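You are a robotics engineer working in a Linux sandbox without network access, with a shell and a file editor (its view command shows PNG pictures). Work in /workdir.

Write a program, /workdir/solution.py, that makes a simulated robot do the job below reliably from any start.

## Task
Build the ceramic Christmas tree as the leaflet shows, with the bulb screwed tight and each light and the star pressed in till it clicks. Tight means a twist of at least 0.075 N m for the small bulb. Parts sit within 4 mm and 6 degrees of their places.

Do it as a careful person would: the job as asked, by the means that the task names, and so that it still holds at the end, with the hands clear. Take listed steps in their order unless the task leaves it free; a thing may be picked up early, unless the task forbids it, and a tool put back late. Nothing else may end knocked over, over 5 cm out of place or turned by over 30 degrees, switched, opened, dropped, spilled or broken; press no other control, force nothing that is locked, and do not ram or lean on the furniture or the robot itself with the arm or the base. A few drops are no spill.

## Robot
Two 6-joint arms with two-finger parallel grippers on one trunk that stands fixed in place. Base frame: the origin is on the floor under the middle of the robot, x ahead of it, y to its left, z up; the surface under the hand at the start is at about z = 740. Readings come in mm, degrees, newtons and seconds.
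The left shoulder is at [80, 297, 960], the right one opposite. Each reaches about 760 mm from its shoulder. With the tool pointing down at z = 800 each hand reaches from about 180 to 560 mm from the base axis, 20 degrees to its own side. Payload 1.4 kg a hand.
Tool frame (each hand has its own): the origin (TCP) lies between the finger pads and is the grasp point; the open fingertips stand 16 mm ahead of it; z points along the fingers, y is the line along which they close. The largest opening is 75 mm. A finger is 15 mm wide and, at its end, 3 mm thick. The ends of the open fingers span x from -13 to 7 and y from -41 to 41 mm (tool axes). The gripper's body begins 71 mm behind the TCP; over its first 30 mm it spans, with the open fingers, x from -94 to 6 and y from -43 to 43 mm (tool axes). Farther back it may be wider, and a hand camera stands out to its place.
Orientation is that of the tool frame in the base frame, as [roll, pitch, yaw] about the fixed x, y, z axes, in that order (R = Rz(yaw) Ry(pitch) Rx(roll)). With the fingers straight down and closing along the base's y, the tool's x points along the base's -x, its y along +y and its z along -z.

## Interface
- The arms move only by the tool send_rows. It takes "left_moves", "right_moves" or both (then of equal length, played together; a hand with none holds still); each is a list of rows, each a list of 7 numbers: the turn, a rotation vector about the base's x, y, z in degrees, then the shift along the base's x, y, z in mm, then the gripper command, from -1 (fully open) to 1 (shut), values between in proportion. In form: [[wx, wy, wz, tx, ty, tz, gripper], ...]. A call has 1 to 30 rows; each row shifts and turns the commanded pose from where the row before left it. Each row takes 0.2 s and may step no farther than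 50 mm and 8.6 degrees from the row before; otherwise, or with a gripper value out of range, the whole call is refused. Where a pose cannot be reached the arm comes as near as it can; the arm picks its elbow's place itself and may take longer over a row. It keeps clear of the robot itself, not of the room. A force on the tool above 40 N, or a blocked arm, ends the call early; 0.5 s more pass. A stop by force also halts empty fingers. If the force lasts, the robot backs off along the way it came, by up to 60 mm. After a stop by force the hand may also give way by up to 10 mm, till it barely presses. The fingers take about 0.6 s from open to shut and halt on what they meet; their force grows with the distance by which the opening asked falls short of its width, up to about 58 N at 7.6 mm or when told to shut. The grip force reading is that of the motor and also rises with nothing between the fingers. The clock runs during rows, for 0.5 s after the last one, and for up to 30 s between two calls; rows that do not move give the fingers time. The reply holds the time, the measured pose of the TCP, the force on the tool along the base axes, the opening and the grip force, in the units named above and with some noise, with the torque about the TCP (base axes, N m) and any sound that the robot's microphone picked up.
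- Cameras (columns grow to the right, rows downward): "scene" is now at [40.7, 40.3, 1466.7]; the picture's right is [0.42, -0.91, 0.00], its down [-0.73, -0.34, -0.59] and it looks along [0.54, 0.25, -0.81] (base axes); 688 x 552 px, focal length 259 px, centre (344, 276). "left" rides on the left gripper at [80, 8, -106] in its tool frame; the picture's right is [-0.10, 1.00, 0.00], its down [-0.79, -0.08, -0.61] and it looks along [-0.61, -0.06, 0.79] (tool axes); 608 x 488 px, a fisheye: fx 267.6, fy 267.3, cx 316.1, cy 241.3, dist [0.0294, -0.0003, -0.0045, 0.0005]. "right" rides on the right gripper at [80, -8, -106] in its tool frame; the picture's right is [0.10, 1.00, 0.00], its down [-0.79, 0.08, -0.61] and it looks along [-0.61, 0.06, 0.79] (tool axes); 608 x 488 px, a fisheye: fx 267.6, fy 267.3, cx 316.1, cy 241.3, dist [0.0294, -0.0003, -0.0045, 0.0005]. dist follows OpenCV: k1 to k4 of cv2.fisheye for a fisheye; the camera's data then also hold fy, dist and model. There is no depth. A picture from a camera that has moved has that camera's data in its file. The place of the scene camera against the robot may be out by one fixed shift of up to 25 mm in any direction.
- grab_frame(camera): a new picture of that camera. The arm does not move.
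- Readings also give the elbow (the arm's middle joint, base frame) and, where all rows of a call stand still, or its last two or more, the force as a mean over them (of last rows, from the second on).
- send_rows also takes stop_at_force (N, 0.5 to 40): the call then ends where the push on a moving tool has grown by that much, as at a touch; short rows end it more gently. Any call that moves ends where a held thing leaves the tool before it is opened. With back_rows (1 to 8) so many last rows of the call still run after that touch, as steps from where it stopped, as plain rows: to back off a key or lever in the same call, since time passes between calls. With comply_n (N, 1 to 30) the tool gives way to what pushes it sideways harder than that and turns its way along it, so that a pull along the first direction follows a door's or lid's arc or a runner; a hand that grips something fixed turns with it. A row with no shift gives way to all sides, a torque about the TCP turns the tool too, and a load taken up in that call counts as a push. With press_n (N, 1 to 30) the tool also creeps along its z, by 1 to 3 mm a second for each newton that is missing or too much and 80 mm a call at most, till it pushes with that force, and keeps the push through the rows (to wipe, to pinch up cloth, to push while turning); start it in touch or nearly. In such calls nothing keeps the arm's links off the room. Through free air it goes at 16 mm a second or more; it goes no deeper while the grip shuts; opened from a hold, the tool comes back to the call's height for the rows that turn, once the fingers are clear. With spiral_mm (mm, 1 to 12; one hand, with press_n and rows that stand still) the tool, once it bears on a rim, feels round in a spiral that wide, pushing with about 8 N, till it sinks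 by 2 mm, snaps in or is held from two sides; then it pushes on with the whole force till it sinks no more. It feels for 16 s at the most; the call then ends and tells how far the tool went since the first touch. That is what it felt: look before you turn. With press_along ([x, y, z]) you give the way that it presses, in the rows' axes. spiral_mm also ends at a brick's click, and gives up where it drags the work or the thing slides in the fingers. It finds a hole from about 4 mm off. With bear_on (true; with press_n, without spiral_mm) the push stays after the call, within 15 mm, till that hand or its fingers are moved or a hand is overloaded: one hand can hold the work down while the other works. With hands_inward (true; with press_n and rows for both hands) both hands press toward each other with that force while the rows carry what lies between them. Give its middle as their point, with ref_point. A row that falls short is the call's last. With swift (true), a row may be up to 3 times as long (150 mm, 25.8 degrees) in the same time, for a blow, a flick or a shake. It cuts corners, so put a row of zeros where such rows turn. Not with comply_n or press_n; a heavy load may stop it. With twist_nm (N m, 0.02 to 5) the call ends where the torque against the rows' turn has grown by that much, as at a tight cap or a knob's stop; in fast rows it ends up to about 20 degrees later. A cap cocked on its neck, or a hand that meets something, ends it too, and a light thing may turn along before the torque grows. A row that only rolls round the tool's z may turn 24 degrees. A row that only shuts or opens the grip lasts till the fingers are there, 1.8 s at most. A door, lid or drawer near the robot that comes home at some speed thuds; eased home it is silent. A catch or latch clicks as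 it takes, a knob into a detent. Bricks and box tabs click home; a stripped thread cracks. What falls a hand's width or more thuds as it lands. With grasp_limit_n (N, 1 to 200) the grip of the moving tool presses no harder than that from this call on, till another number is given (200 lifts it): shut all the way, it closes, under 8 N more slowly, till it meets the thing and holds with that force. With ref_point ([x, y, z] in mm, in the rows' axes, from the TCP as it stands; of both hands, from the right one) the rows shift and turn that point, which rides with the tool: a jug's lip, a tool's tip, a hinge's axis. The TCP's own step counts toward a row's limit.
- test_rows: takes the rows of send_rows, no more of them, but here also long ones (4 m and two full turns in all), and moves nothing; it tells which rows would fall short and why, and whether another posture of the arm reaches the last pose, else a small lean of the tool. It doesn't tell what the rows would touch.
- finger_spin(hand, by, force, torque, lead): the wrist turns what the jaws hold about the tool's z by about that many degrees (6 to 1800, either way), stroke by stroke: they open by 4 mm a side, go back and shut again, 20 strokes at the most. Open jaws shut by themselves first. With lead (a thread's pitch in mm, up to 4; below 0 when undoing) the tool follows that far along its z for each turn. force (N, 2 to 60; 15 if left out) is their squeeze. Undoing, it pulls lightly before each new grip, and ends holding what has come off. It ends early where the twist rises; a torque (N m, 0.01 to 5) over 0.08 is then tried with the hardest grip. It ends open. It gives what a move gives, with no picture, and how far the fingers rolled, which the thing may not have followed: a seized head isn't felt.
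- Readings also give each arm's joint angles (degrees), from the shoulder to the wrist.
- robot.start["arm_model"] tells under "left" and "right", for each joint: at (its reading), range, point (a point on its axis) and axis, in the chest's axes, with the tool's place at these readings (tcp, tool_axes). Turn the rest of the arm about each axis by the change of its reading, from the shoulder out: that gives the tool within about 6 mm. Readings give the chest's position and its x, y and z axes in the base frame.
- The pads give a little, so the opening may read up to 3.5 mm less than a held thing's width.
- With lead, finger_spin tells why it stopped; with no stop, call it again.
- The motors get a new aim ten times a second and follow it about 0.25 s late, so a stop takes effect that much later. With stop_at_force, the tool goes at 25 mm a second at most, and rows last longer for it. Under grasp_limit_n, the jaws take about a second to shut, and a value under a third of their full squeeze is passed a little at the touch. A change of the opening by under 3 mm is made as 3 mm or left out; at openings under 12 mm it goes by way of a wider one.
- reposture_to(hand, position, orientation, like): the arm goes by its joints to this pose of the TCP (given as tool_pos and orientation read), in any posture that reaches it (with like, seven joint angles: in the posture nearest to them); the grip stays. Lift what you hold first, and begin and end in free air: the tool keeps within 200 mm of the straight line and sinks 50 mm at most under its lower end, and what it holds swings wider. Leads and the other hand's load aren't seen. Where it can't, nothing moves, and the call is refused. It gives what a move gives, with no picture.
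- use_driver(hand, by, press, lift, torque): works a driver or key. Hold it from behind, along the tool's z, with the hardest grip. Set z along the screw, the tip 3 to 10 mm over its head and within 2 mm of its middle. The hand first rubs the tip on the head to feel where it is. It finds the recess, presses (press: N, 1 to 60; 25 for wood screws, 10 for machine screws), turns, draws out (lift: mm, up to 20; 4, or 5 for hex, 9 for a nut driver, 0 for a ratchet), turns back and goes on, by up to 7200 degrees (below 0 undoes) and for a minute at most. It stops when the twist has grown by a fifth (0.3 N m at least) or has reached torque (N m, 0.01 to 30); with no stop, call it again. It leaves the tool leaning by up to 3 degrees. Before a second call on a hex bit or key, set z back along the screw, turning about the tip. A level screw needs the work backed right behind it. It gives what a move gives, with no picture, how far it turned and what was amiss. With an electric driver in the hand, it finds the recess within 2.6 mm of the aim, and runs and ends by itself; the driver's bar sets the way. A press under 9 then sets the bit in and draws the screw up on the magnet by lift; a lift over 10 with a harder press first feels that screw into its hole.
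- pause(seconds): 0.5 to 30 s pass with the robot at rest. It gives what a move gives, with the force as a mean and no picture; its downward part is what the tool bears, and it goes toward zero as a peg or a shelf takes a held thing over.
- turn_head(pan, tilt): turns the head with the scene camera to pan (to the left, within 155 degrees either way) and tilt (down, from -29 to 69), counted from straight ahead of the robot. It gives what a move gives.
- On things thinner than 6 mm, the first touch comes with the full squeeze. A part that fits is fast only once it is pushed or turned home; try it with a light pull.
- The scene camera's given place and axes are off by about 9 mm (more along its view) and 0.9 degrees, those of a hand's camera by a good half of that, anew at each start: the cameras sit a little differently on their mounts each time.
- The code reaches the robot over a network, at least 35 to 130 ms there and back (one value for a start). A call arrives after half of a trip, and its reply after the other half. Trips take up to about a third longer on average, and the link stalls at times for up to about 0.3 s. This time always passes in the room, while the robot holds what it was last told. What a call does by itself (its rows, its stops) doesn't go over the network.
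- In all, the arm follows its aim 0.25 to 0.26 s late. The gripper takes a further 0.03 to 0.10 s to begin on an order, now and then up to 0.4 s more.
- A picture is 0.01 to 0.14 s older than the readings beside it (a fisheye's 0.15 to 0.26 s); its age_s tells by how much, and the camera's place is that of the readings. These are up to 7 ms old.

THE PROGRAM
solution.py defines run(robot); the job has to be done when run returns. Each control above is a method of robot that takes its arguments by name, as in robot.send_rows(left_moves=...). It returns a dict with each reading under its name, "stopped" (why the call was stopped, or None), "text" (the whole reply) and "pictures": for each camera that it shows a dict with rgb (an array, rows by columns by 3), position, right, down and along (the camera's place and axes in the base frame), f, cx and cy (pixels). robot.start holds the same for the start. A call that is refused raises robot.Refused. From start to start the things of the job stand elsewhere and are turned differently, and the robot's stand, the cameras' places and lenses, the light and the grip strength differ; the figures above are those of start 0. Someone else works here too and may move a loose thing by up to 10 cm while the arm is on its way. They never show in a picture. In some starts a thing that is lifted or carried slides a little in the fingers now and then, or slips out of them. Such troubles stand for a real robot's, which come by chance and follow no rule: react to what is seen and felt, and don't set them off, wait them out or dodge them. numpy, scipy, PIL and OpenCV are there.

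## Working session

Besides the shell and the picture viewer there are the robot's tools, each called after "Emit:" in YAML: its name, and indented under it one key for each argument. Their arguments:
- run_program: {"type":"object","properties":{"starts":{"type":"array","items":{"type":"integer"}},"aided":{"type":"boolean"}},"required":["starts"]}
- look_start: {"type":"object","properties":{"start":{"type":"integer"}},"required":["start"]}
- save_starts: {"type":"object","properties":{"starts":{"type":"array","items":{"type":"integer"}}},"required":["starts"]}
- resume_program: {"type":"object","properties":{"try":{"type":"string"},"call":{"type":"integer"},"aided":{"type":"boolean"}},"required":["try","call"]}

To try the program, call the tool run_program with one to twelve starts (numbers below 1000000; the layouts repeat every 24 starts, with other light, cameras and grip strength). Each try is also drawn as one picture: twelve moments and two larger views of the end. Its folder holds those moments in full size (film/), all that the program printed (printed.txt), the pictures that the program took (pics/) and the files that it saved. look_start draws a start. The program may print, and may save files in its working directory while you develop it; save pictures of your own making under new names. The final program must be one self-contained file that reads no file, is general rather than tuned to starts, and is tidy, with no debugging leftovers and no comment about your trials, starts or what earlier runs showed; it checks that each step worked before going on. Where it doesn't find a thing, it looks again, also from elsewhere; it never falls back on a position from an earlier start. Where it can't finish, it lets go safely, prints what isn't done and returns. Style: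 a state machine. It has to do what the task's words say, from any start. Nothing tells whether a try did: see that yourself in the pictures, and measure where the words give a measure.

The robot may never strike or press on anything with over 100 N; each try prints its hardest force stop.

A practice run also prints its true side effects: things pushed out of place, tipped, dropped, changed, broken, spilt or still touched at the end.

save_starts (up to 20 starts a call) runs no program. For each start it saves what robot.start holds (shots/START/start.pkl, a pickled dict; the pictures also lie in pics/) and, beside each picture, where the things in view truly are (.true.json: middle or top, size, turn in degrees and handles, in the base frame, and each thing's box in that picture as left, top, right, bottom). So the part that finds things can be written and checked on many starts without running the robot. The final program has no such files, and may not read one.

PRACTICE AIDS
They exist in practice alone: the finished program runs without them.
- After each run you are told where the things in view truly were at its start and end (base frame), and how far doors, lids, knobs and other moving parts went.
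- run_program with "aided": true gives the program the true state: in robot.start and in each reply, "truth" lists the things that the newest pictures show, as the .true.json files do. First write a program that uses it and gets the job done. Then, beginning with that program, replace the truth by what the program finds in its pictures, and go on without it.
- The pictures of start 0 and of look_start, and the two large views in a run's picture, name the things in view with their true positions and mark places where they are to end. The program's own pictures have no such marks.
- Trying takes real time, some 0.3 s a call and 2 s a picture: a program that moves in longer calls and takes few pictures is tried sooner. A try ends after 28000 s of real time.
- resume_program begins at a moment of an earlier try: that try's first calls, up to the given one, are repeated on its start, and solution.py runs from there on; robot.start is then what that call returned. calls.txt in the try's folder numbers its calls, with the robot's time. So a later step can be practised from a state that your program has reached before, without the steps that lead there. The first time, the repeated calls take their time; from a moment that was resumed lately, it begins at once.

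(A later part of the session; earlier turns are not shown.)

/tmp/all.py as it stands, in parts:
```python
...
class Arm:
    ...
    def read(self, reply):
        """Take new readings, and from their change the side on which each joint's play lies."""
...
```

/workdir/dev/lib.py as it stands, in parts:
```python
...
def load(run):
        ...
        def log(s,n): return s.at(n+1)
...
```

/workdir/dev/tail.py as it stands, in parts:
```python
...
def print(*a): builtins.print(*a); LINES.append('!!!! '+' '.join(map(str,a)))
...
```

```bash
cd /workdir/runs; show(){ n=$(grep -n "$2" 047_start$1/log.txt | head -1 | cut -d: -f1); echo "--- $1"; sed -n "$((n-$3)),$((n+$4))p" 047_start$1/log.txt | grep -v 'descend\|jaws' | sed 's/mouth \[[^]]*\]//; s/| d [^|]*//' | cut -c1-${5:-170}; }; show 202 'does not click' 34 -12;  show 200 'does not click' 30 0; show 207 'does not find its way' 44 0; show 201 'no bulb lies' 12 28 140
```

```text
--- 202
 215 == light t None real 750
 215  take red light [350.1 -98.5 764.2] right -55 -35 28.7
 218   again red light True [345.5 -96.7 764.2] d [-4.6  1.8  0. ] yaw -55.7 -0.5 [([354.0, -93.0, 765.0], -146.0, 89, [757.0, 773.0])]
 222   lift r gap 10.4 F [ 0.3 -1.3 -0.3]
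 225   offset miss [  6.2  -1.9 -18.1]   w [ 1.5 -0.3  1.9] 0.88 | r [-0.5  0.3 -0.1] 0.96 | r [ 1.4  1.4 -1.4] 0.00 | r [-4.6 -3.5  3. ] 0.95 | r [-5.1 -3.4  2.5] 0.95
 228   offset miss [-0.6 -0.3 -5.1]   w [-0.2  0.  -0.5] 0.90 | r [0.  0.  0.3] 1.00 | r [ 0.4 -0.2  0.4] 0.79
 231   offset miss [ 3.   1.4 -4.1]   w [-1.4  0.7 -1.1] 0.99 | r [-0.  -0.  -0.2] 1.00 | r [-1.1  0.3 -0.9] 0.79
 234   offset miss [ 0.8  0.5 -3.6]   w [0.2 0.1 1.4] 0.92 | r [0. 0. 0.] 0.97 | r [ 0.7 -0.7  1.2] 0.83
 235   drive r [-0.1  0.7 -9.6] 3 at [351.5 130.6 792.3] F [-3.2 -5.1 10.8] [([352.0, 133.0, 815.0], -68.0, 19, [793.0, 837.0])]
 236   depth 1.7 ['w [-0.9  0.4 -1.7] 0.93']
 237   drive r [  0.1   0.9 -10.6] 6 at [351.1 131.3 790.7] F [-3.  -4.8 14.3] [([353.0, 134.0, 814.0], -68.0, 23, [793.0, 836.0])]
 238   depth 2.2 ['w [-0.1  0.  -0.6] 1.00']
 239   drive r [  0.1   0.9 -10.6] 0 at [353.1 132.1 793. ] F [-4.5 -7.   7.8] [([353.0, 134.0, 814.0], -68.0, 23, [793.0, 836.0])]
 242   offset miss [ 2.6 -0.3 -4.6]   w [ 0.1 -0.   0.2] 0.92 | r [-0.   0.1  0.7] 0.93 | r [-0.7 -0.5  0.4] 0.79
--- 200
 427  take large tier [485.2 169.  842. ] left 8 25 75
 429   again large tier True [485.9 171.6 843. ] d [0.7 2.6 1. ] yaw -141.2 0.5 [([477.0, 176.0, 811.0], -141.0, 0, [775.0, 847.0])]
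 433   drive l [0. 0. 0.] 9 at [483.  172.7 842. ] F [ 3.1 -0.1  7.7] [([476.0, 176.0, 811.0], 159.0, 0, [775.0, 847.0])]
 434   drive l [0. 0. 0.] 20 at [480.3 174.  839.3] F [ 0.5 -0.2 19.6] [([476.0, 176.0, 811.0], 159.0, 0, [775.0, 847.0])]
 435 == light t None real 1467
 435  take red light [ 458.2 -142.9  764.2] right -68 -35 28.7
 439   again red light True [ 456.8 -144.6  764.2] d [-1.4 -1.7  0. ] yaw -69.9 -1.4 [([452.0, -139.0, 765.0], 21.0, 90, [759.0, 772.0])]
 443   lift r gap 10.6 F [ 0.6  0.4 -0.8]
 446   offset miss [  6.7  -1.5 -15. ]   w [ 2.4 -1.8  1.4] 0.94 | r [-0.7  0.3 -1.7] 0.99 | r [-2.8 -1.5  2.4] 0.79 | r [-3.4 -0.8  1.3] 1.00
 449   offset miss [ 1.5  2.5 -3.3]   w [-1.1  1.3  0.6] 0.92 | r [-0.   0.  -0.1] 0.97 | r [ 0.4 -0.6  0.9] 1.00
 452   offset miss [-1.2  0.6 -4.5]   w [-1.   1.  -0.1] 0.93 | r [-0.  -0.  -0.1] 0.97 | r [ 0.1 -0.2  0.3] 1.00
 455   offset miss [-0.7 -1.1 -4.9]   w [ 0.8 -1.2 -1.5] 0.82 | r [ 0. -0.  0.] 0.97 | r [ 0.9  0.6 -0.9] 1.00
 458   offset miss [ 1.7  0.1 -2.4]   w [-0.2  0.7  1.6] 0.93 | r [ 0.  -0.   0.1] 0.97 | r [-0.9 -0.3  0.5] 1.00
 459   drive r [ 1.   1.  -8.4] 3 at [418.2 117.9 791. ] F [-1.4 -1.5  6.5] [([410.0, 123.0, 814.0], -130.0, 10, [793.0, 835.0])]
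 460   depth 2.9 ['w [-0.3 -0.1 -2.2] 1.00']
 461   drive r [  1.2   1.1 -12.4] 16 at [414.2 113.  782. ] F [-3.8 -3.3 22.1] [([410.0, 123.0, 813.0], -131.0, 11, [792.0, 834.0])]
 462   drive r [  1.2   1.1 -14.4] 19 at [412.2 111.7 777.6] F [-0.2  0.6 22.1] [([410.0, 123.0, 812.0], -131.0, 11, [791.0, 834.0])]
 463   drive r [  1.2   1.1 -15.4] 22 at [411.7 111.1 774.6] F [-2.8 -1.9 26.2] [([410.0, 123.0, 812.0], -131.0, 11, [791.0, 833.0])]
 464   drive r [  1.2   1.1 -17.4] 22 at [411.4 110.7 773.6] F [-3.4 -3.1 29.1] [([410.0, 123.0, 812.0], -131.0, 11, [791.0, 833.0])]
!!!! light: the red light does not click
--- 207
 416   lift r gap 10.7 F [ 0.3  0.9 -0.8]
 419   offset miss [ 10.7  10.4 -22.1]   w [-6.6  4.3 -2.7] 0.97 | r [ 0.  -0.6 -2.3] 0.89 | r [ 0.2 -0.6  1.1] 0.00 | r [-4.8 -3.4  3.8] 0.58 | r [-5.4 -4.7  5.8] 0.74 |
 422   offset miss [ 0.5  0.  -3.4]   w [-1.3  0.7 -1.1] 0.91 | r [0.  0.  0.1] 0.83 | r [ 1.9 -0.6  1.1] 1.00
 423   drive r [ 0.1  0.2 -9.4] 3 at [437.4 116.  792.5] F [-5.2 -4.4 11.3] [([447.0, 111.0, 819.0], -144.0, 16, [798.0, 840.0])]
 424   depth -5.5 ['w [-1.7  0.5 -4. ] 0.94']
 425   drive r [ 0.1  0.2 -9.4] 0 at [438.8 116.7 793.7] F [-3.3 -4.5  8.3] [([448.0, 112.0, 819.0], -144.0, 17, [798.0, 840.0])]
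 428   offset miss [ 6.6  0.3 -5. ]   w [ 0.7 -0.2  1.3] 0.90 | r [-0.1  0.2  0.7] 1.00 | r [-0.8  1.1 -1.6] 0.00 | r [-4.9 -2.8  2.4] 0.71 | r [-5.5 -2.5  1.9] 0.88
 431   offset miss [-0.5 -0.2 -4.3]   w [ 0.3 -0.2 -0.1] 0.92 | r [-0.  -0.  -0.1] 0.98 | r [ 1.9 -1.5  2.4] 0.94 | r [ 2.  -1.7  2.6] 0.88
 432   drive r [  0.5   0.2 -10.3] 3 at [440.5 119.1 790.7] F [-5.2 -5.5 10.8] [([450.0, 114.0, 817.0], -144.0, 30, [796.0, 837.0])]
 433   depth -4.0 ['w [-1.7  0.3 -5.8] 1.00']
 434   drive r [  0.5   0.2 -10.3] 0 at [441.  119.9 791.7] F [-4.6 -5.8  7.4] [([450.0, 114.0, 817.0], -144.0, 31, [796.0, 837.0])]
 437   offset miss [ 0.1 -0.2 -6. ]   w [ 0.1 -0.1  0. ] 0.92 | r [0.1 0.4 1.8] 0.92 | r [ 0.4 -1.7  2.3] 0.47 | r [ 0.6 -3.   4. ] 0.82
 440   offset miss [ 2.8 -0.8 -4.8]   w [ 0.1 -0.3 -1. ] 0.87 | r [0.  0.  0.1] 0.94 | r [-0.2  0.2 -0.3] 0.68
 441   drive r [  1.5   0.4 -10.8] 3 at [439.6 117.5 789.2] F [-3.9 -3.4 10.2] [([448.0, 112.0, 814.0], -145.0, 47, [795.0, 832.0])]
 442   depth -1.2 ['w [-0.4 -0.3 -3.7] 0.88']
 443   drive r [  1.5   0.4 -10.8] 0 at [440.6 117.7 790.5] F [-3.  -4.3  7. ] [([448.0, 113.0, 814.0], -145.0, 47, [795.0, 832.0])]
 446   offset miss [ 4.  -1.  -6.9]   w [ 0.6 -0.2  1.2] 0.89 | r [0.1 0.6 3.1] 0.92 | r [-1.8 -1.8  2.2] 0.68 | r [-1.8 -2.2  2.6] 0.58 | r [-1.8 -2.2  2.7] 0.58 | r [-1
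 449   offset miss [ 0.5 -0.2 -6.7]   w [-0.4  0.1 -0.6] 0.91 | r [0.  0.  0.1] 0.89 | r [-0.1  0.1 -0.2] 0.58 | r [-0.1  0.2 -0.3] 0.58 | r [-0.1  0.2 -0.3] 0.58 | r [-0
 450   drive r [  0.3   0.1 -12.7] 3 at [440.7 117.9 788.1] F [-5.7 -6.4 14.1] [([449.0, 112.0, 810.0], -148.0, 57, [794.0, 827.0])]
 451   depth -0.2 ['w [-1.   0.1 -4.5] 0.92']
 452   drive r [  0.3   0.1 -12.7] 0 at [441.4 118.7 789.6] F [-6.9 -6.1 10.3] [([449.0, 112.0, 810.0], -148.0, 58, [794.0, 827.0])]
 455   offset miss [ 6.6  0.3 -1.9]   w [0.2 0.1 1. ] 0.88 | r [-0.2 -0.1 -1.5] 0.80 | r [-2.3 -1.9  2.1] 0.35 | r [-2.2 -2.7  3.2] 0.65
 458   offset miss [ 0.6  0.3 -6.8]   w [-0.5  0.2 -1. ] 0.91 | r [0.4 0.4 3.4] 0.81 | r [ 0.1  1.2 -1.7] 0.58 | r [ 0.1  1.2 -1.7] 0.58 | r [ 0.1  1.2 -1.7] 0.58 | r [ 0
 459   drive r [  0.8   1.3 -12.8] 3 at [441.  119.9 789.5] F [-12.1 -13.5  20.8] [([450.0, 113.0, 811.0], -149.0, 58, [794.0, 827.0])]
 460   depth -3.6 ['w [-1.7  0.3 -6.6] 0.97']
 461   drive r [  0.8   1.3 -12.8] 0 at [442.1 120.3 790.8] F [-13.7 -15.9  19.2] [([450.0, 113.0, 811.0], -149.0, 58, [794.0, 827.0])]
 464   offset miss [-0.6  1.2 -6.3]   w [-0.5  0.5  0.2] 0.90 | r [-0.  -0.  -0.1] 0.78 | r [-0.2 -0.1  0.2] 0.53 | r [-0.2 -0.2  0.2] 0.53 | r [-0.3 -0.2  0.2] 0.53 | r 
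 467   offset miss [ 3.8  0.5 -4.4]   w [ 0.8 -0.7 -0.1] 0.89 | r [-0.   0.1  0.4] 0.74 | r [-0.6  0.6 -1. ] 0.58 | r [-0.6  0.6 -1. ] 0.53 | r [-0.6  0.6 -1. ] 0.58 | r 
 468   drive r [  1.2   2.1 -10.4] 3 at [441.4 118.6 789.3] F [-13.2 -14.3  21.2] [([449.0, 112.0, 810.0], -149.0, 58, [794.0, 827.0])]
 469   depth -2.7 ['w [-1.6  0.4 -6. ] 0.97']
 470   drive r [  1.2   2.1 -10.4] 0 at [441.6 119.9 790.5] F [-13.8 -16.   18.4] [([449.0, 112.0, 810.0], -149.0, 58, [794.0, 827.0])]
!!!! light: the red light does not find its way in
--- 201
 135   lift r gap 39.3 F [-0.9 -0.6 -0.9]
 139  take blue light [632.2  94.2 745.9] left 318 45 28.7
 142   again blue light True [632.3  94.1 745.9] d [ 0.1 -0.1  0. ] yaw 137.5 -0.7 []
 146   lift l gap 10.4 F [ 0.2 -0.5 -1.5]
!!!! set_bulb: no bulb lies so that it can be taken
 151 == recover t 328.8 real 521
 157   reset r [ 0.1 -0.2  0.1 -0.5 -0.1  0.5]
 160   reset l [ 0.  -0.2  0.   0.5  0.3  0.6]
 160 == survey t 346.9 real 538
 182 == choose t 383.2 real 592
 182 == set_bulb t 383.2 real 592
 182  take bulb [ 657.8 -312.2  751. ] right 348 35 39.0
 184   again bulb True [ 656.4 -311.2  751. ] d [-1.3  1.1  0. ] yaw 168.2 0.6 [([665.0, -305.0, 751.0], -125.0, 94, [736.0, 765.0])]
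 188   lift r gap 20.5 F [ 0.8 -0.2 -0.5]
 195  take bulb [ 444.3 -115.2  769.4] right -64 -35 39.0
 199   again bulb True [ 449.2 -114.6  769.4] d [4.8 0.6 0. ] yaw -67.4 -3.1 [([457.0, -108.0, 770.0], 20.0, 94, [753.0, 787.0])]
 203   lift r gap 20.5 F [ 1.1 -1.1 -2.1]
 206   again base True [454.6 114.5 785. ] d [-2.   0.8  0. ] yaw -0.5 0.0 [([461.0, 116.0, 763.0], 89.0, 0, [740.0, 787.0])]
 209   offset miss [  2.1  -8.  -18.8]   d [ 3.5 -4.7 -0.6] 1.00 | g [ 0.3 -0.5 -1. ] 0.95 | g [ 0.7  0.8 -1.1] 1.00
```

```bash
cd /workdir/dev; cat > tilts.py <<'EOF'
from plot import *
import re
# first Guide picture pair of each insertion: true tilt of the held light
out=[]
for d in sorted(glob.glob(f'/workdir/runs/{sys.argv[1]}_start*')):
    run=os.path.basename(d); L=open(d+'/log.txt').read().split('\n'); E={e['n']:e for e in pickle.load(open(d+'/log.pkl','rb'))['views']}
    row=[]; cur=None
    for l in L:
        m=re.match(r'\s*(\d+)  take (\w+) light .* right (-?\d+) (-?\d+)',l)
        if m: cur=dict(kind=m[2],pitch=int(m[4]),offs=[],pushes=0,n=int(m[1]))
        if cur and ' offset miss' in l: cur['offs'].append(int(l.split()[0])+1)
        if cur and ' depth ' in l: cur['pushes']+=1
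        if cur and cur['offs'] and ('snap' in l or l.startswith('!!!!')):
            ts=[]
            for n in cur['offs']:
                c=[t for t in E[n]['truth'] if cur['kind'] in t['name'] and t['centre'][2]>dict(red=815,yellow=873,blue=924)[cur['kind']]]
                ts.append(c[0]['tilt'] if c else None)
            cur.update(run=run,tilts=ts,ok='snap' in l); out.append(cur); row.append('%s%s:%d/%d%s'%(cur['kind'][0],ts[0],len(ts),cur['pushes'],'' if cur['ok'] else '!')); cur=None
    print(run[-3:],' '.join(row))
pickle.dump(out,open('/tmp/ins.pkl','wb'))
EOF
python3 tilts.py 047
```

```text
200 r1:7/1 r1:5/1 r12:5/1! r2:7/1 r0:4/1 r6:6/1 r1:2/1 y2:9/1 y1:2/1 y0:7/1 y2:3/1 y4:3/1 bNone:2/1 bNone:3/1 bNone:2/1
201 r0:2/1 r0:2/1 r0:2/1 r0:2/1 r0:2/1 r4:2/1 y0:2/1 y0:2/1 y1:12/0! y1:4/1 y4:2/1
202 r19:7/4! r1:4/1 r1:2/1 r1:3/1 r0:2/1 r1:2/1 r1:3/1 y1:3/1 y1:3/1 y1:4/1 y7:2/1 y2:7/1 bNone:2/1 bNone:3/1 bNone:3/1 bNone:2/1
203 r1:2/1 r1:3/1 r1:6/1 r1:5/1 r1:2/1 r0:2/1 y0:2/1 y3:3/1 y1:2/1 y1:2/1 y1:3/1 bNone:3/1 bNone:3/1 bNone:3/1 bNone:2/1
204 r1:5/1 r1:2/1 r1:4/1 r0:3/1 r1:2/1 r2:6/1 y1:2/1 y1:5/1 y1:2/1 y1:3/1 y0:2/1 bNone:3/1 b1:2/1 b1:3/1 bNone:7/1
205 r0:3/1 r0:7/1 r0:2/1 r1:7/1 r0:5/1 r1:3/1 y1:3/1 y1:2/1 y1:3/1 y1:5/1 y0:2/1 bNone:3/1 bNone:3/1 bNone:4/1 bNone:6/1
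206 r1:3/1 r1:2/1 r1:5/1 r6:7/1 r1:2/1 r1:8/1 y1:2/1 y1:2/1 y1:3/1 y1:4/1 y1:2/1 bNone:5/1 bNone:4/1 bNone:5/1 bNone:6/1
207 r0:12/6! r1:4/1 r1:2/1 r1:2/2 r1:7/1 r1:2/1 r1:4/1 y1:4/1 y2:3/1 y0:2/1 y0:2/1
208 r1:2/1 r1:5/1 r1:4/1 r2:4/1 r1:4/1 r1:2/1 y1:5/1 y1:3/1 y7:2/1 y1:5/1 y1:2/1 bNone:3/1 bNone:2/1 bNone:4/1 bNone:2/1
209 r2:5/1 r0:4/1 r0:6/2 r1:5/1 r1:6/1 r1:3/1 y0:4/1 y1:4/1 y0:3/1 y0:3/1 y0:2/1 bNone:4/1 bNone:4/1 bNone:2/1 bNone:2/1
210 r0:2/1 r1:3/1 r1:4/1 r8:5/1 r0:5/1 r6:2/1 y1:3/1 y1:3/2 y1:6/1 y1:6/1 y1:3/1 bNone:3/1 bNone:4/1 bNone:7/1 bNone:4/1
211 r0:2/1 r1:2/1 r1:4/1 r0:8/1 r1:4/1 r1:2/1 y0:6/1 y1:2/1 y0:3/1 y0:5/1 y0:2/1 bNone:2/1 bNone:3/1 bNone:2/1 bNone:2/1
```

```bash
cd /workdir/dev; ls; wc -l src/*
```

```text
aims.py
build.sh
cal015.pkl
cal6.py
calib1.py
calib2.py
calib3.py
calib4.py
calib5.py
cam.py
d.sh
drawlib.py
dry.py
e.py
ex
exlib.py
far.py
ins.py
kin.py
lib.py
looks.py
looks2.py
mock.py
mont.py
plot.py
resume.py
scenes.pkl
scenes.py
slips.py
src
src_046
src_047
sub.py
t.py
t1.py
t2.py
t_ba.py
t_ba0.py
t_cal.py
t_clear.py
t_find.py
t_p.py
t_p2.py
tail.py
takes.py
tilts.py
truecam.py
vis.py
x.sh
xhead.py
xlib.py
    76 src/10_geometry.py
   180 src/20_arm.py
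    94 src/25_view.py
   119 src/27_outline.py
   253 src/28_things.py
   276 src/30_rig.py
   164 src/40_calibrate.py
   325 src/50_find.py
   228 src/55_plan.py
   258 src/58_hands.py
   390 src/60_builder.py
  2363 total
```

```bash
cd /workdir/dev; cat src/00* 2>/dev/null; cat src/10_geometry.py src/20_arm.py
```

```text
import collections
import copy
import heapq
import itertools

import cv2
import numpy as np
from scipy.spatial.distance import cdist
from scipy.spatial.transform import Rotation

# ---------------------------------------------------------------- geometry

UP = np.array([0.0, 0.0, 1.0])
TABLE = 740.0


def turn(vector):
    """Rotation matrix of a rotation vector in degrees."""
    return cv2.Rodrigues(np.radians(np.asarray(vector, float)))[0]


def turn_of(matrix):
    """Rotation vector, in degrees, of a rotation matrix."""
    return Rotation.from_matrix(matrix).as_rotvec(degrees=True)


def unit(v):
    v = np.asarray(v, float)
    return v / np.linalg.norm(v, axis=-1, keepdims=True)


def cross(a, b):
    return np.array([a[1] * b[2] - a[2] * b[1], a[2] * b[0] - a[0] * b[2], a[0] * b[1] - a[1] * b[0]])


def heading(degrees):
    return np.array([np.cos(np.radians(degrees)), np.sin(np.radians(degrees)), 0.0])


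def bearing(v):
    return float(np.degrees(np.arctan2(v[1], v[0])))


def apart(a, b):
    """Distance between two places as seen from above."""
    return float(np.hypot(a[0] - b[0], a[1] - b[1]))


def wrap(angle, period=360.0):
    return (angle + period / 2) % period - period / 2


def either_way(*sizes):
    return [0] + [sign * size for size in sizes for sign in (1, -1)]


def frame_along(axis):
    """Some rotation whose z is the given axis."""
    axis = unit(axis)
    x = unit(cross(np.eye(3)[np.argmin(np.abs(axis))], axis))
    return np.array([x, cross(axis, x), axis]).T


def attitude(yaw, pitch=0.0, roll=0.0):
    """Tool rotation: fingers down, leaned toward the heading yaw by pitch, the camera trailing."""
    return turn([0, 0, yaw]) @ turn([0, -pitch, 0]) @ turn([roll, 0, 0]) @ np.diag([-1.0, 1.0, -1.0])


def least_squares(residual, x, step, rounds=5):
    """Gauss-Newton with forward differences of the given steps."""
    x = np.array(x, float)
    for _ in range(rounds):
        r = residual(x)
        jac = np.array([residual(x + e) - r for e in np.diag(step)]).T
        x = x - step * np.linalg.lstsq(jac, r, rcond=None)[0]
    return x, residual(x)


# ---------------------------------------------------------------- arms

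JOINTS = [0, 1, 3, 4, 5, 6]
STRAIGHT = 17.0  # degrees at which the elbow is all but straight
DEAD_BAND = np.array([0.05, 0.2, 0.15, 0.45, 0.45, 0.45])  # degrees by which friction holds each joint back
PLAY = np.array([0.07, 0.0, 0.0, 0.03, 0.09, 0.08])  # degrees of backlash behind each motor
STIFFNESS = np.array([6.5, 6.5, 6.5, 0.21, 0.18, 0.18])  # N m a degree between aim and motor
SAG = np.array([0.0, 0.045, 0.0, 0.42, 1.1, 0.0])  # degrees a N m between motor and link, under the arm's weight
YIELD = np.array([0.02, 0.02, 0.02, 0.85, 1.5, 0.0])  # the same under a load on the tool
# Calibration: joint offsets, camera shift and turn on its mount, shift and lean of the arm's foot.
SPREAD = np.array([2.5, 2.5, 2.5, 2.5, 2.5, 2.5, 6, 6, 6, 1.5, 1.5, 1.5, 10, 10, 5, 1, 1])
PAD = np.array([0.0, 0.0, 10.0])


def balls(*chains):
    """Balls as rows of x, y, z and radius, from chains given by their first ball, last ball and count."""
    return np.concatenate([np.linspace(first, last, count) for first, last, count in chains])


NO_BALLS = np.zeros((0, 4))
FINGER = balls(((5, 1.5, 15, 1.5), (-5, 1.5, 15, 1.5), 3),
               ((5, 1, 7, 1), (5, 1, -70, 1), 9), ((5, 4, 7, 1), (5, 21, -65, 1), 9),
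               ((-11, 1, 8, 1), (-60, 1, -39, 1), 8), ((-11, 3.5, 8, 1), (-60, 9, -39, 1), 8),
               ((-68, 1, -44, 1), (-93, 1, -53, 1), 4), ((-68, 10, -44, 1), (-93, 13, -53, 1), 4),
               ((-8, 6, -15, 5), (-30, 10, -60, 10), 4), ((-45, 7, -50, 7), (-87, 7, -63, 7), 4))
HAND = balls(((-10, -38, -85, 14), (-10, 38, -85, 14), 5), ((-78, -38, -85, 14), (-78, 38, -85, 14), 5),
             ((-44, 0, -105, 42), (-44, 0, -240, 48), 5), ((-10, 0, -115, 6), (65, 0, -113, 10), 7))


class Arm:
    """Kinematics of one arm, both as its motors read it and as it truly stands."""

    def __init__(self, name, start):
        self.name, self.side = name, 1 if name == "left" else -1
        model, chest = start["arm_model"][name], np.array(start["chest position"], float)
        self.home = np.array(model["at"], float)[JOINTS]
        self.limits = np.array(model["range"], float)[JOINTS]
        self.points = np.array(model["point"], float)[JOINTS] + chest
        self.axes = unit(np.array(model["axis"], float)[JOINTS])
        self.tcp = np.array(model["tcp"], float) + chest
        self.tool = Rotation.from_matrix(np.array(model["tool_axes"]).T).as_matrix()
        self.foot = self.points[0]
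        self.calibration, self.gains = np.zeros(17), None
        self.q, self.drift, self.grip = self.home.copy(), np.zeros(6), -1.0
        self.lag, self.push = {1: DEAD_BAND.copy(), -1: -DEAD_BAND}, None
        self.read(start)
        self.aim = self.q.copy()
        self.let_go()
        position, rotation = self.forward(self.q)
        picture = start["pictures"][name]
        self.lens_at = rotation.T @ (np.array(picture["position"]) - position)
        self.lens_axes = rotation.T @ picture_axes(picture)

    def chain(self, q):
        rotation, shift, points, axes = np.eye(3), np.zeros(3), [], []
        for point, axis, angle in zip(self.points, self.axes, q - self.home):
            points.append(rotation @ point + shift)
            axes.append(rotation @ axis)
            step = turn(axis * angle)
            shift = shift + rotation @ (point - step @ point)
            rotation = rotation @ step
        return rotation @ self.tcp + shift, rotation @ self.tool, np.array(points), np.array(axes)

    def forward(self, q):
        return self.chain(q)[:2]

    def inverse(self, position, rotation, q):
        """Joint angles near q for a pose as read, and what is left of the error."""
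        q, weight, left = np.array(q, float), np.array([1, 1, 1, 4, 4, 4.0]), []
        for _ in range(30):
            at, facing, points, axes = self.chain(q)
            miss = cv2.Rodrigues(rotation @ facing.T)[0][:, 0]
            error = np.r_[position - at, np.degrees(miss)] * weight
            left.append(np.linalg.norm(error))
            if left[-1] < 0.01 or (len(left) > 8 and left[-1] > 0.9 * left[-4]):
                break
            jac = np.vstack([np.radians(np.cross(axes, at - points).T), axes.T]) * weight[:, None]
            step = np.linalg.solve(jac.T @ jac + (0.002 + 0.05 * min(left[-1], 20)) * np.eye(6), jac.T @ error)
            q = np.clip(q + step * min(1, 25 / np.abs(step).max()), *self.limits.T)
        return q, left[-1]

    def read(self, reply):
        """Take new readings, and from their change the side on which each joint's play lies."""
        self.force = np.array(reply[self.name + "_ft_force"], float)
        self.gap = float(reply[self.name + "_finger_gap"])
        rotation = Rotation.from_euler("xyz", reply[self.name + "_orientation"], degrees=True).as_matrix()
        rough = np.array(reply[self.name + "_joint angles"], float)[JOINTS]
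        q = self.inverse(np.array(reply[self.name + "_tool_pos"], float), rotation, rough)[0]
        self.drift = np.clip(self.drift + np.where(np.abs(q - self.q) > 0.08, q - self.q, 0) / 0.12, -1, 1)
        self.q = q

    def torques(self, q, force, point=PAD):
        """What each joint has to give for a point of the tool to exert a force."""
        at, facing, points, axes = self.chain(q)
        return np.cross(axes, at + facing @ point - points) @ force / 1000

    def effort(self):
        """What each joint gives toward a push."""
        return (self.aim - self.q) * STIFFNESS * bool(self.push)

    def bend(self, q, drift):
        """How far the links lie from the motors under their weight and that of the load, and by their play."""
        at, facing, points, axes = self.chain(q)
        centres = np.vstack([(points[1:5] + points[2:6]) / 2, at + facing @ [-38, 0, -105], at + facing @ PAD])
        weights = np.array([11.8, 8.8, 4.4, 3.9, 6.9, self.weight]) / 1000
        torque = np.zeros(6)
        for i in (1, 3, 4):
            torque[i] = axes[i] @ cross(UP, weights[i - 1:] @ (centres[i - 1:] - points[i]))
        return SAG * torque - PLAY * drift

    def true_pose(self, bent, calibration):
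        position, rotation = self.forward(bent + calibration[:6])
        lean = turn([calibration[15], calibration[16], 0])
        return self.foot + lean @ (position - self.foot) + calibration[12:15], lean @ rotation

    def pose(self, q=None):
        """True pose of the tool, now or at the given motor angles."""
        drift = self.drift if q is None else 0.0
        q = self.q if q is None else q
        return self.true_pose(q + self.bend(q, drift), self.calibration)

    def where(self, point):
        """True place of a point of the tool."""
        position, rotation = self.pose()
        return position + rotation @ point

    def mount(self, calibration=None):
        """True place and axes of the camera in the tool frame."""
        c = self.calibration if calibration is None else calibration
        return self.lens_at + c[6:9], turn(c[9:12]) @ self.lens_axes

    def solve(self, position, rotation, seed=None, spare=1.0):
        """Motor angles for a true pose, or None where it lies out of reach."""
        c = self.calibration
        lean = turn([c[15], c[16], 0]).T
        position = self.foot + lean @ (np.asarray(position, float) - c[12:15] - self.foot)
        bent, error = self.inverse(position, lean @ rotation, self.home if seed is None else seed)
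        q = bent - c[:6]
        margin = min((q - self.limits[:, 0]).min(), (self.limits[:, 1] - q).min(), (q[2] - STRAIGHT) / 4)
        if error > 0.3 or margin < spare:
            return None
        return q - self.bend(q, 0.0)

    def hand(self, position, rotation, gap):
        """Balls that cover the hand at a pose."""
        finger = FINGER + [0, gap / 2, 0, 0]
        return placed(np.vstack([finger, finger * [1, -1, 1, 1], HAND, [*self.lens_at, 16]]), position, rotation)

    def body(self, q, gap=None):
        """Balls that cover the hand, its load and, last, the forearm."""
        points = self.chain(q)[2] + self.calibration[12:15]
        forearm = balls(((*points[2], 50), (*points[3], 48), 6))
        pose = self.pose(q)
        return np.vstack([self.hand(*pose, self.gap if gap is None else gap), placed(self.bulk, *pose), forearm])

    def take_up(self, thing, hold):
        """Note that the hand holds a thing, and how that lies in it: the fingers have drawn it to their middle."""
        position, rotation = self.pose()
        self.held, self.hold, self.held_axes = thing, hold, rotation.T @ thing.axes
        self.held_at = rotation.T @ (thing.foot - position) - [0, rotation[:, 1] @ (thing.middle - position), 0]
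        self.bulk, self.taken_from = placed(thing.bulk(), self.held_at, self.held_axes), thing.foot.copy()

    def holding_upright(self, foot, yaw):
        """Pose of the tool, at a heading, with which what it holds stands upright on a place."""
        down = -self.held_axes[:, 2]
        rotation = attitude(yaw, np.degrees(np.arctan2(down[0], down[2])))
        return foot - rotation @ self.held_at, rotation

    def let_go(self):
        self.held, self.weight, self.bulk = None, 0.0, NO_BALLS


def placed(rows, position, rotation):
    return np.c_[rows[:, :3] @ rotation.T + position, rows[:, 3]]


def picture_axes(picture):
    return Rotation.from_matrix(np.array([picture["right"], picture["down"], picture["along"]]).T).as_matrix()
```

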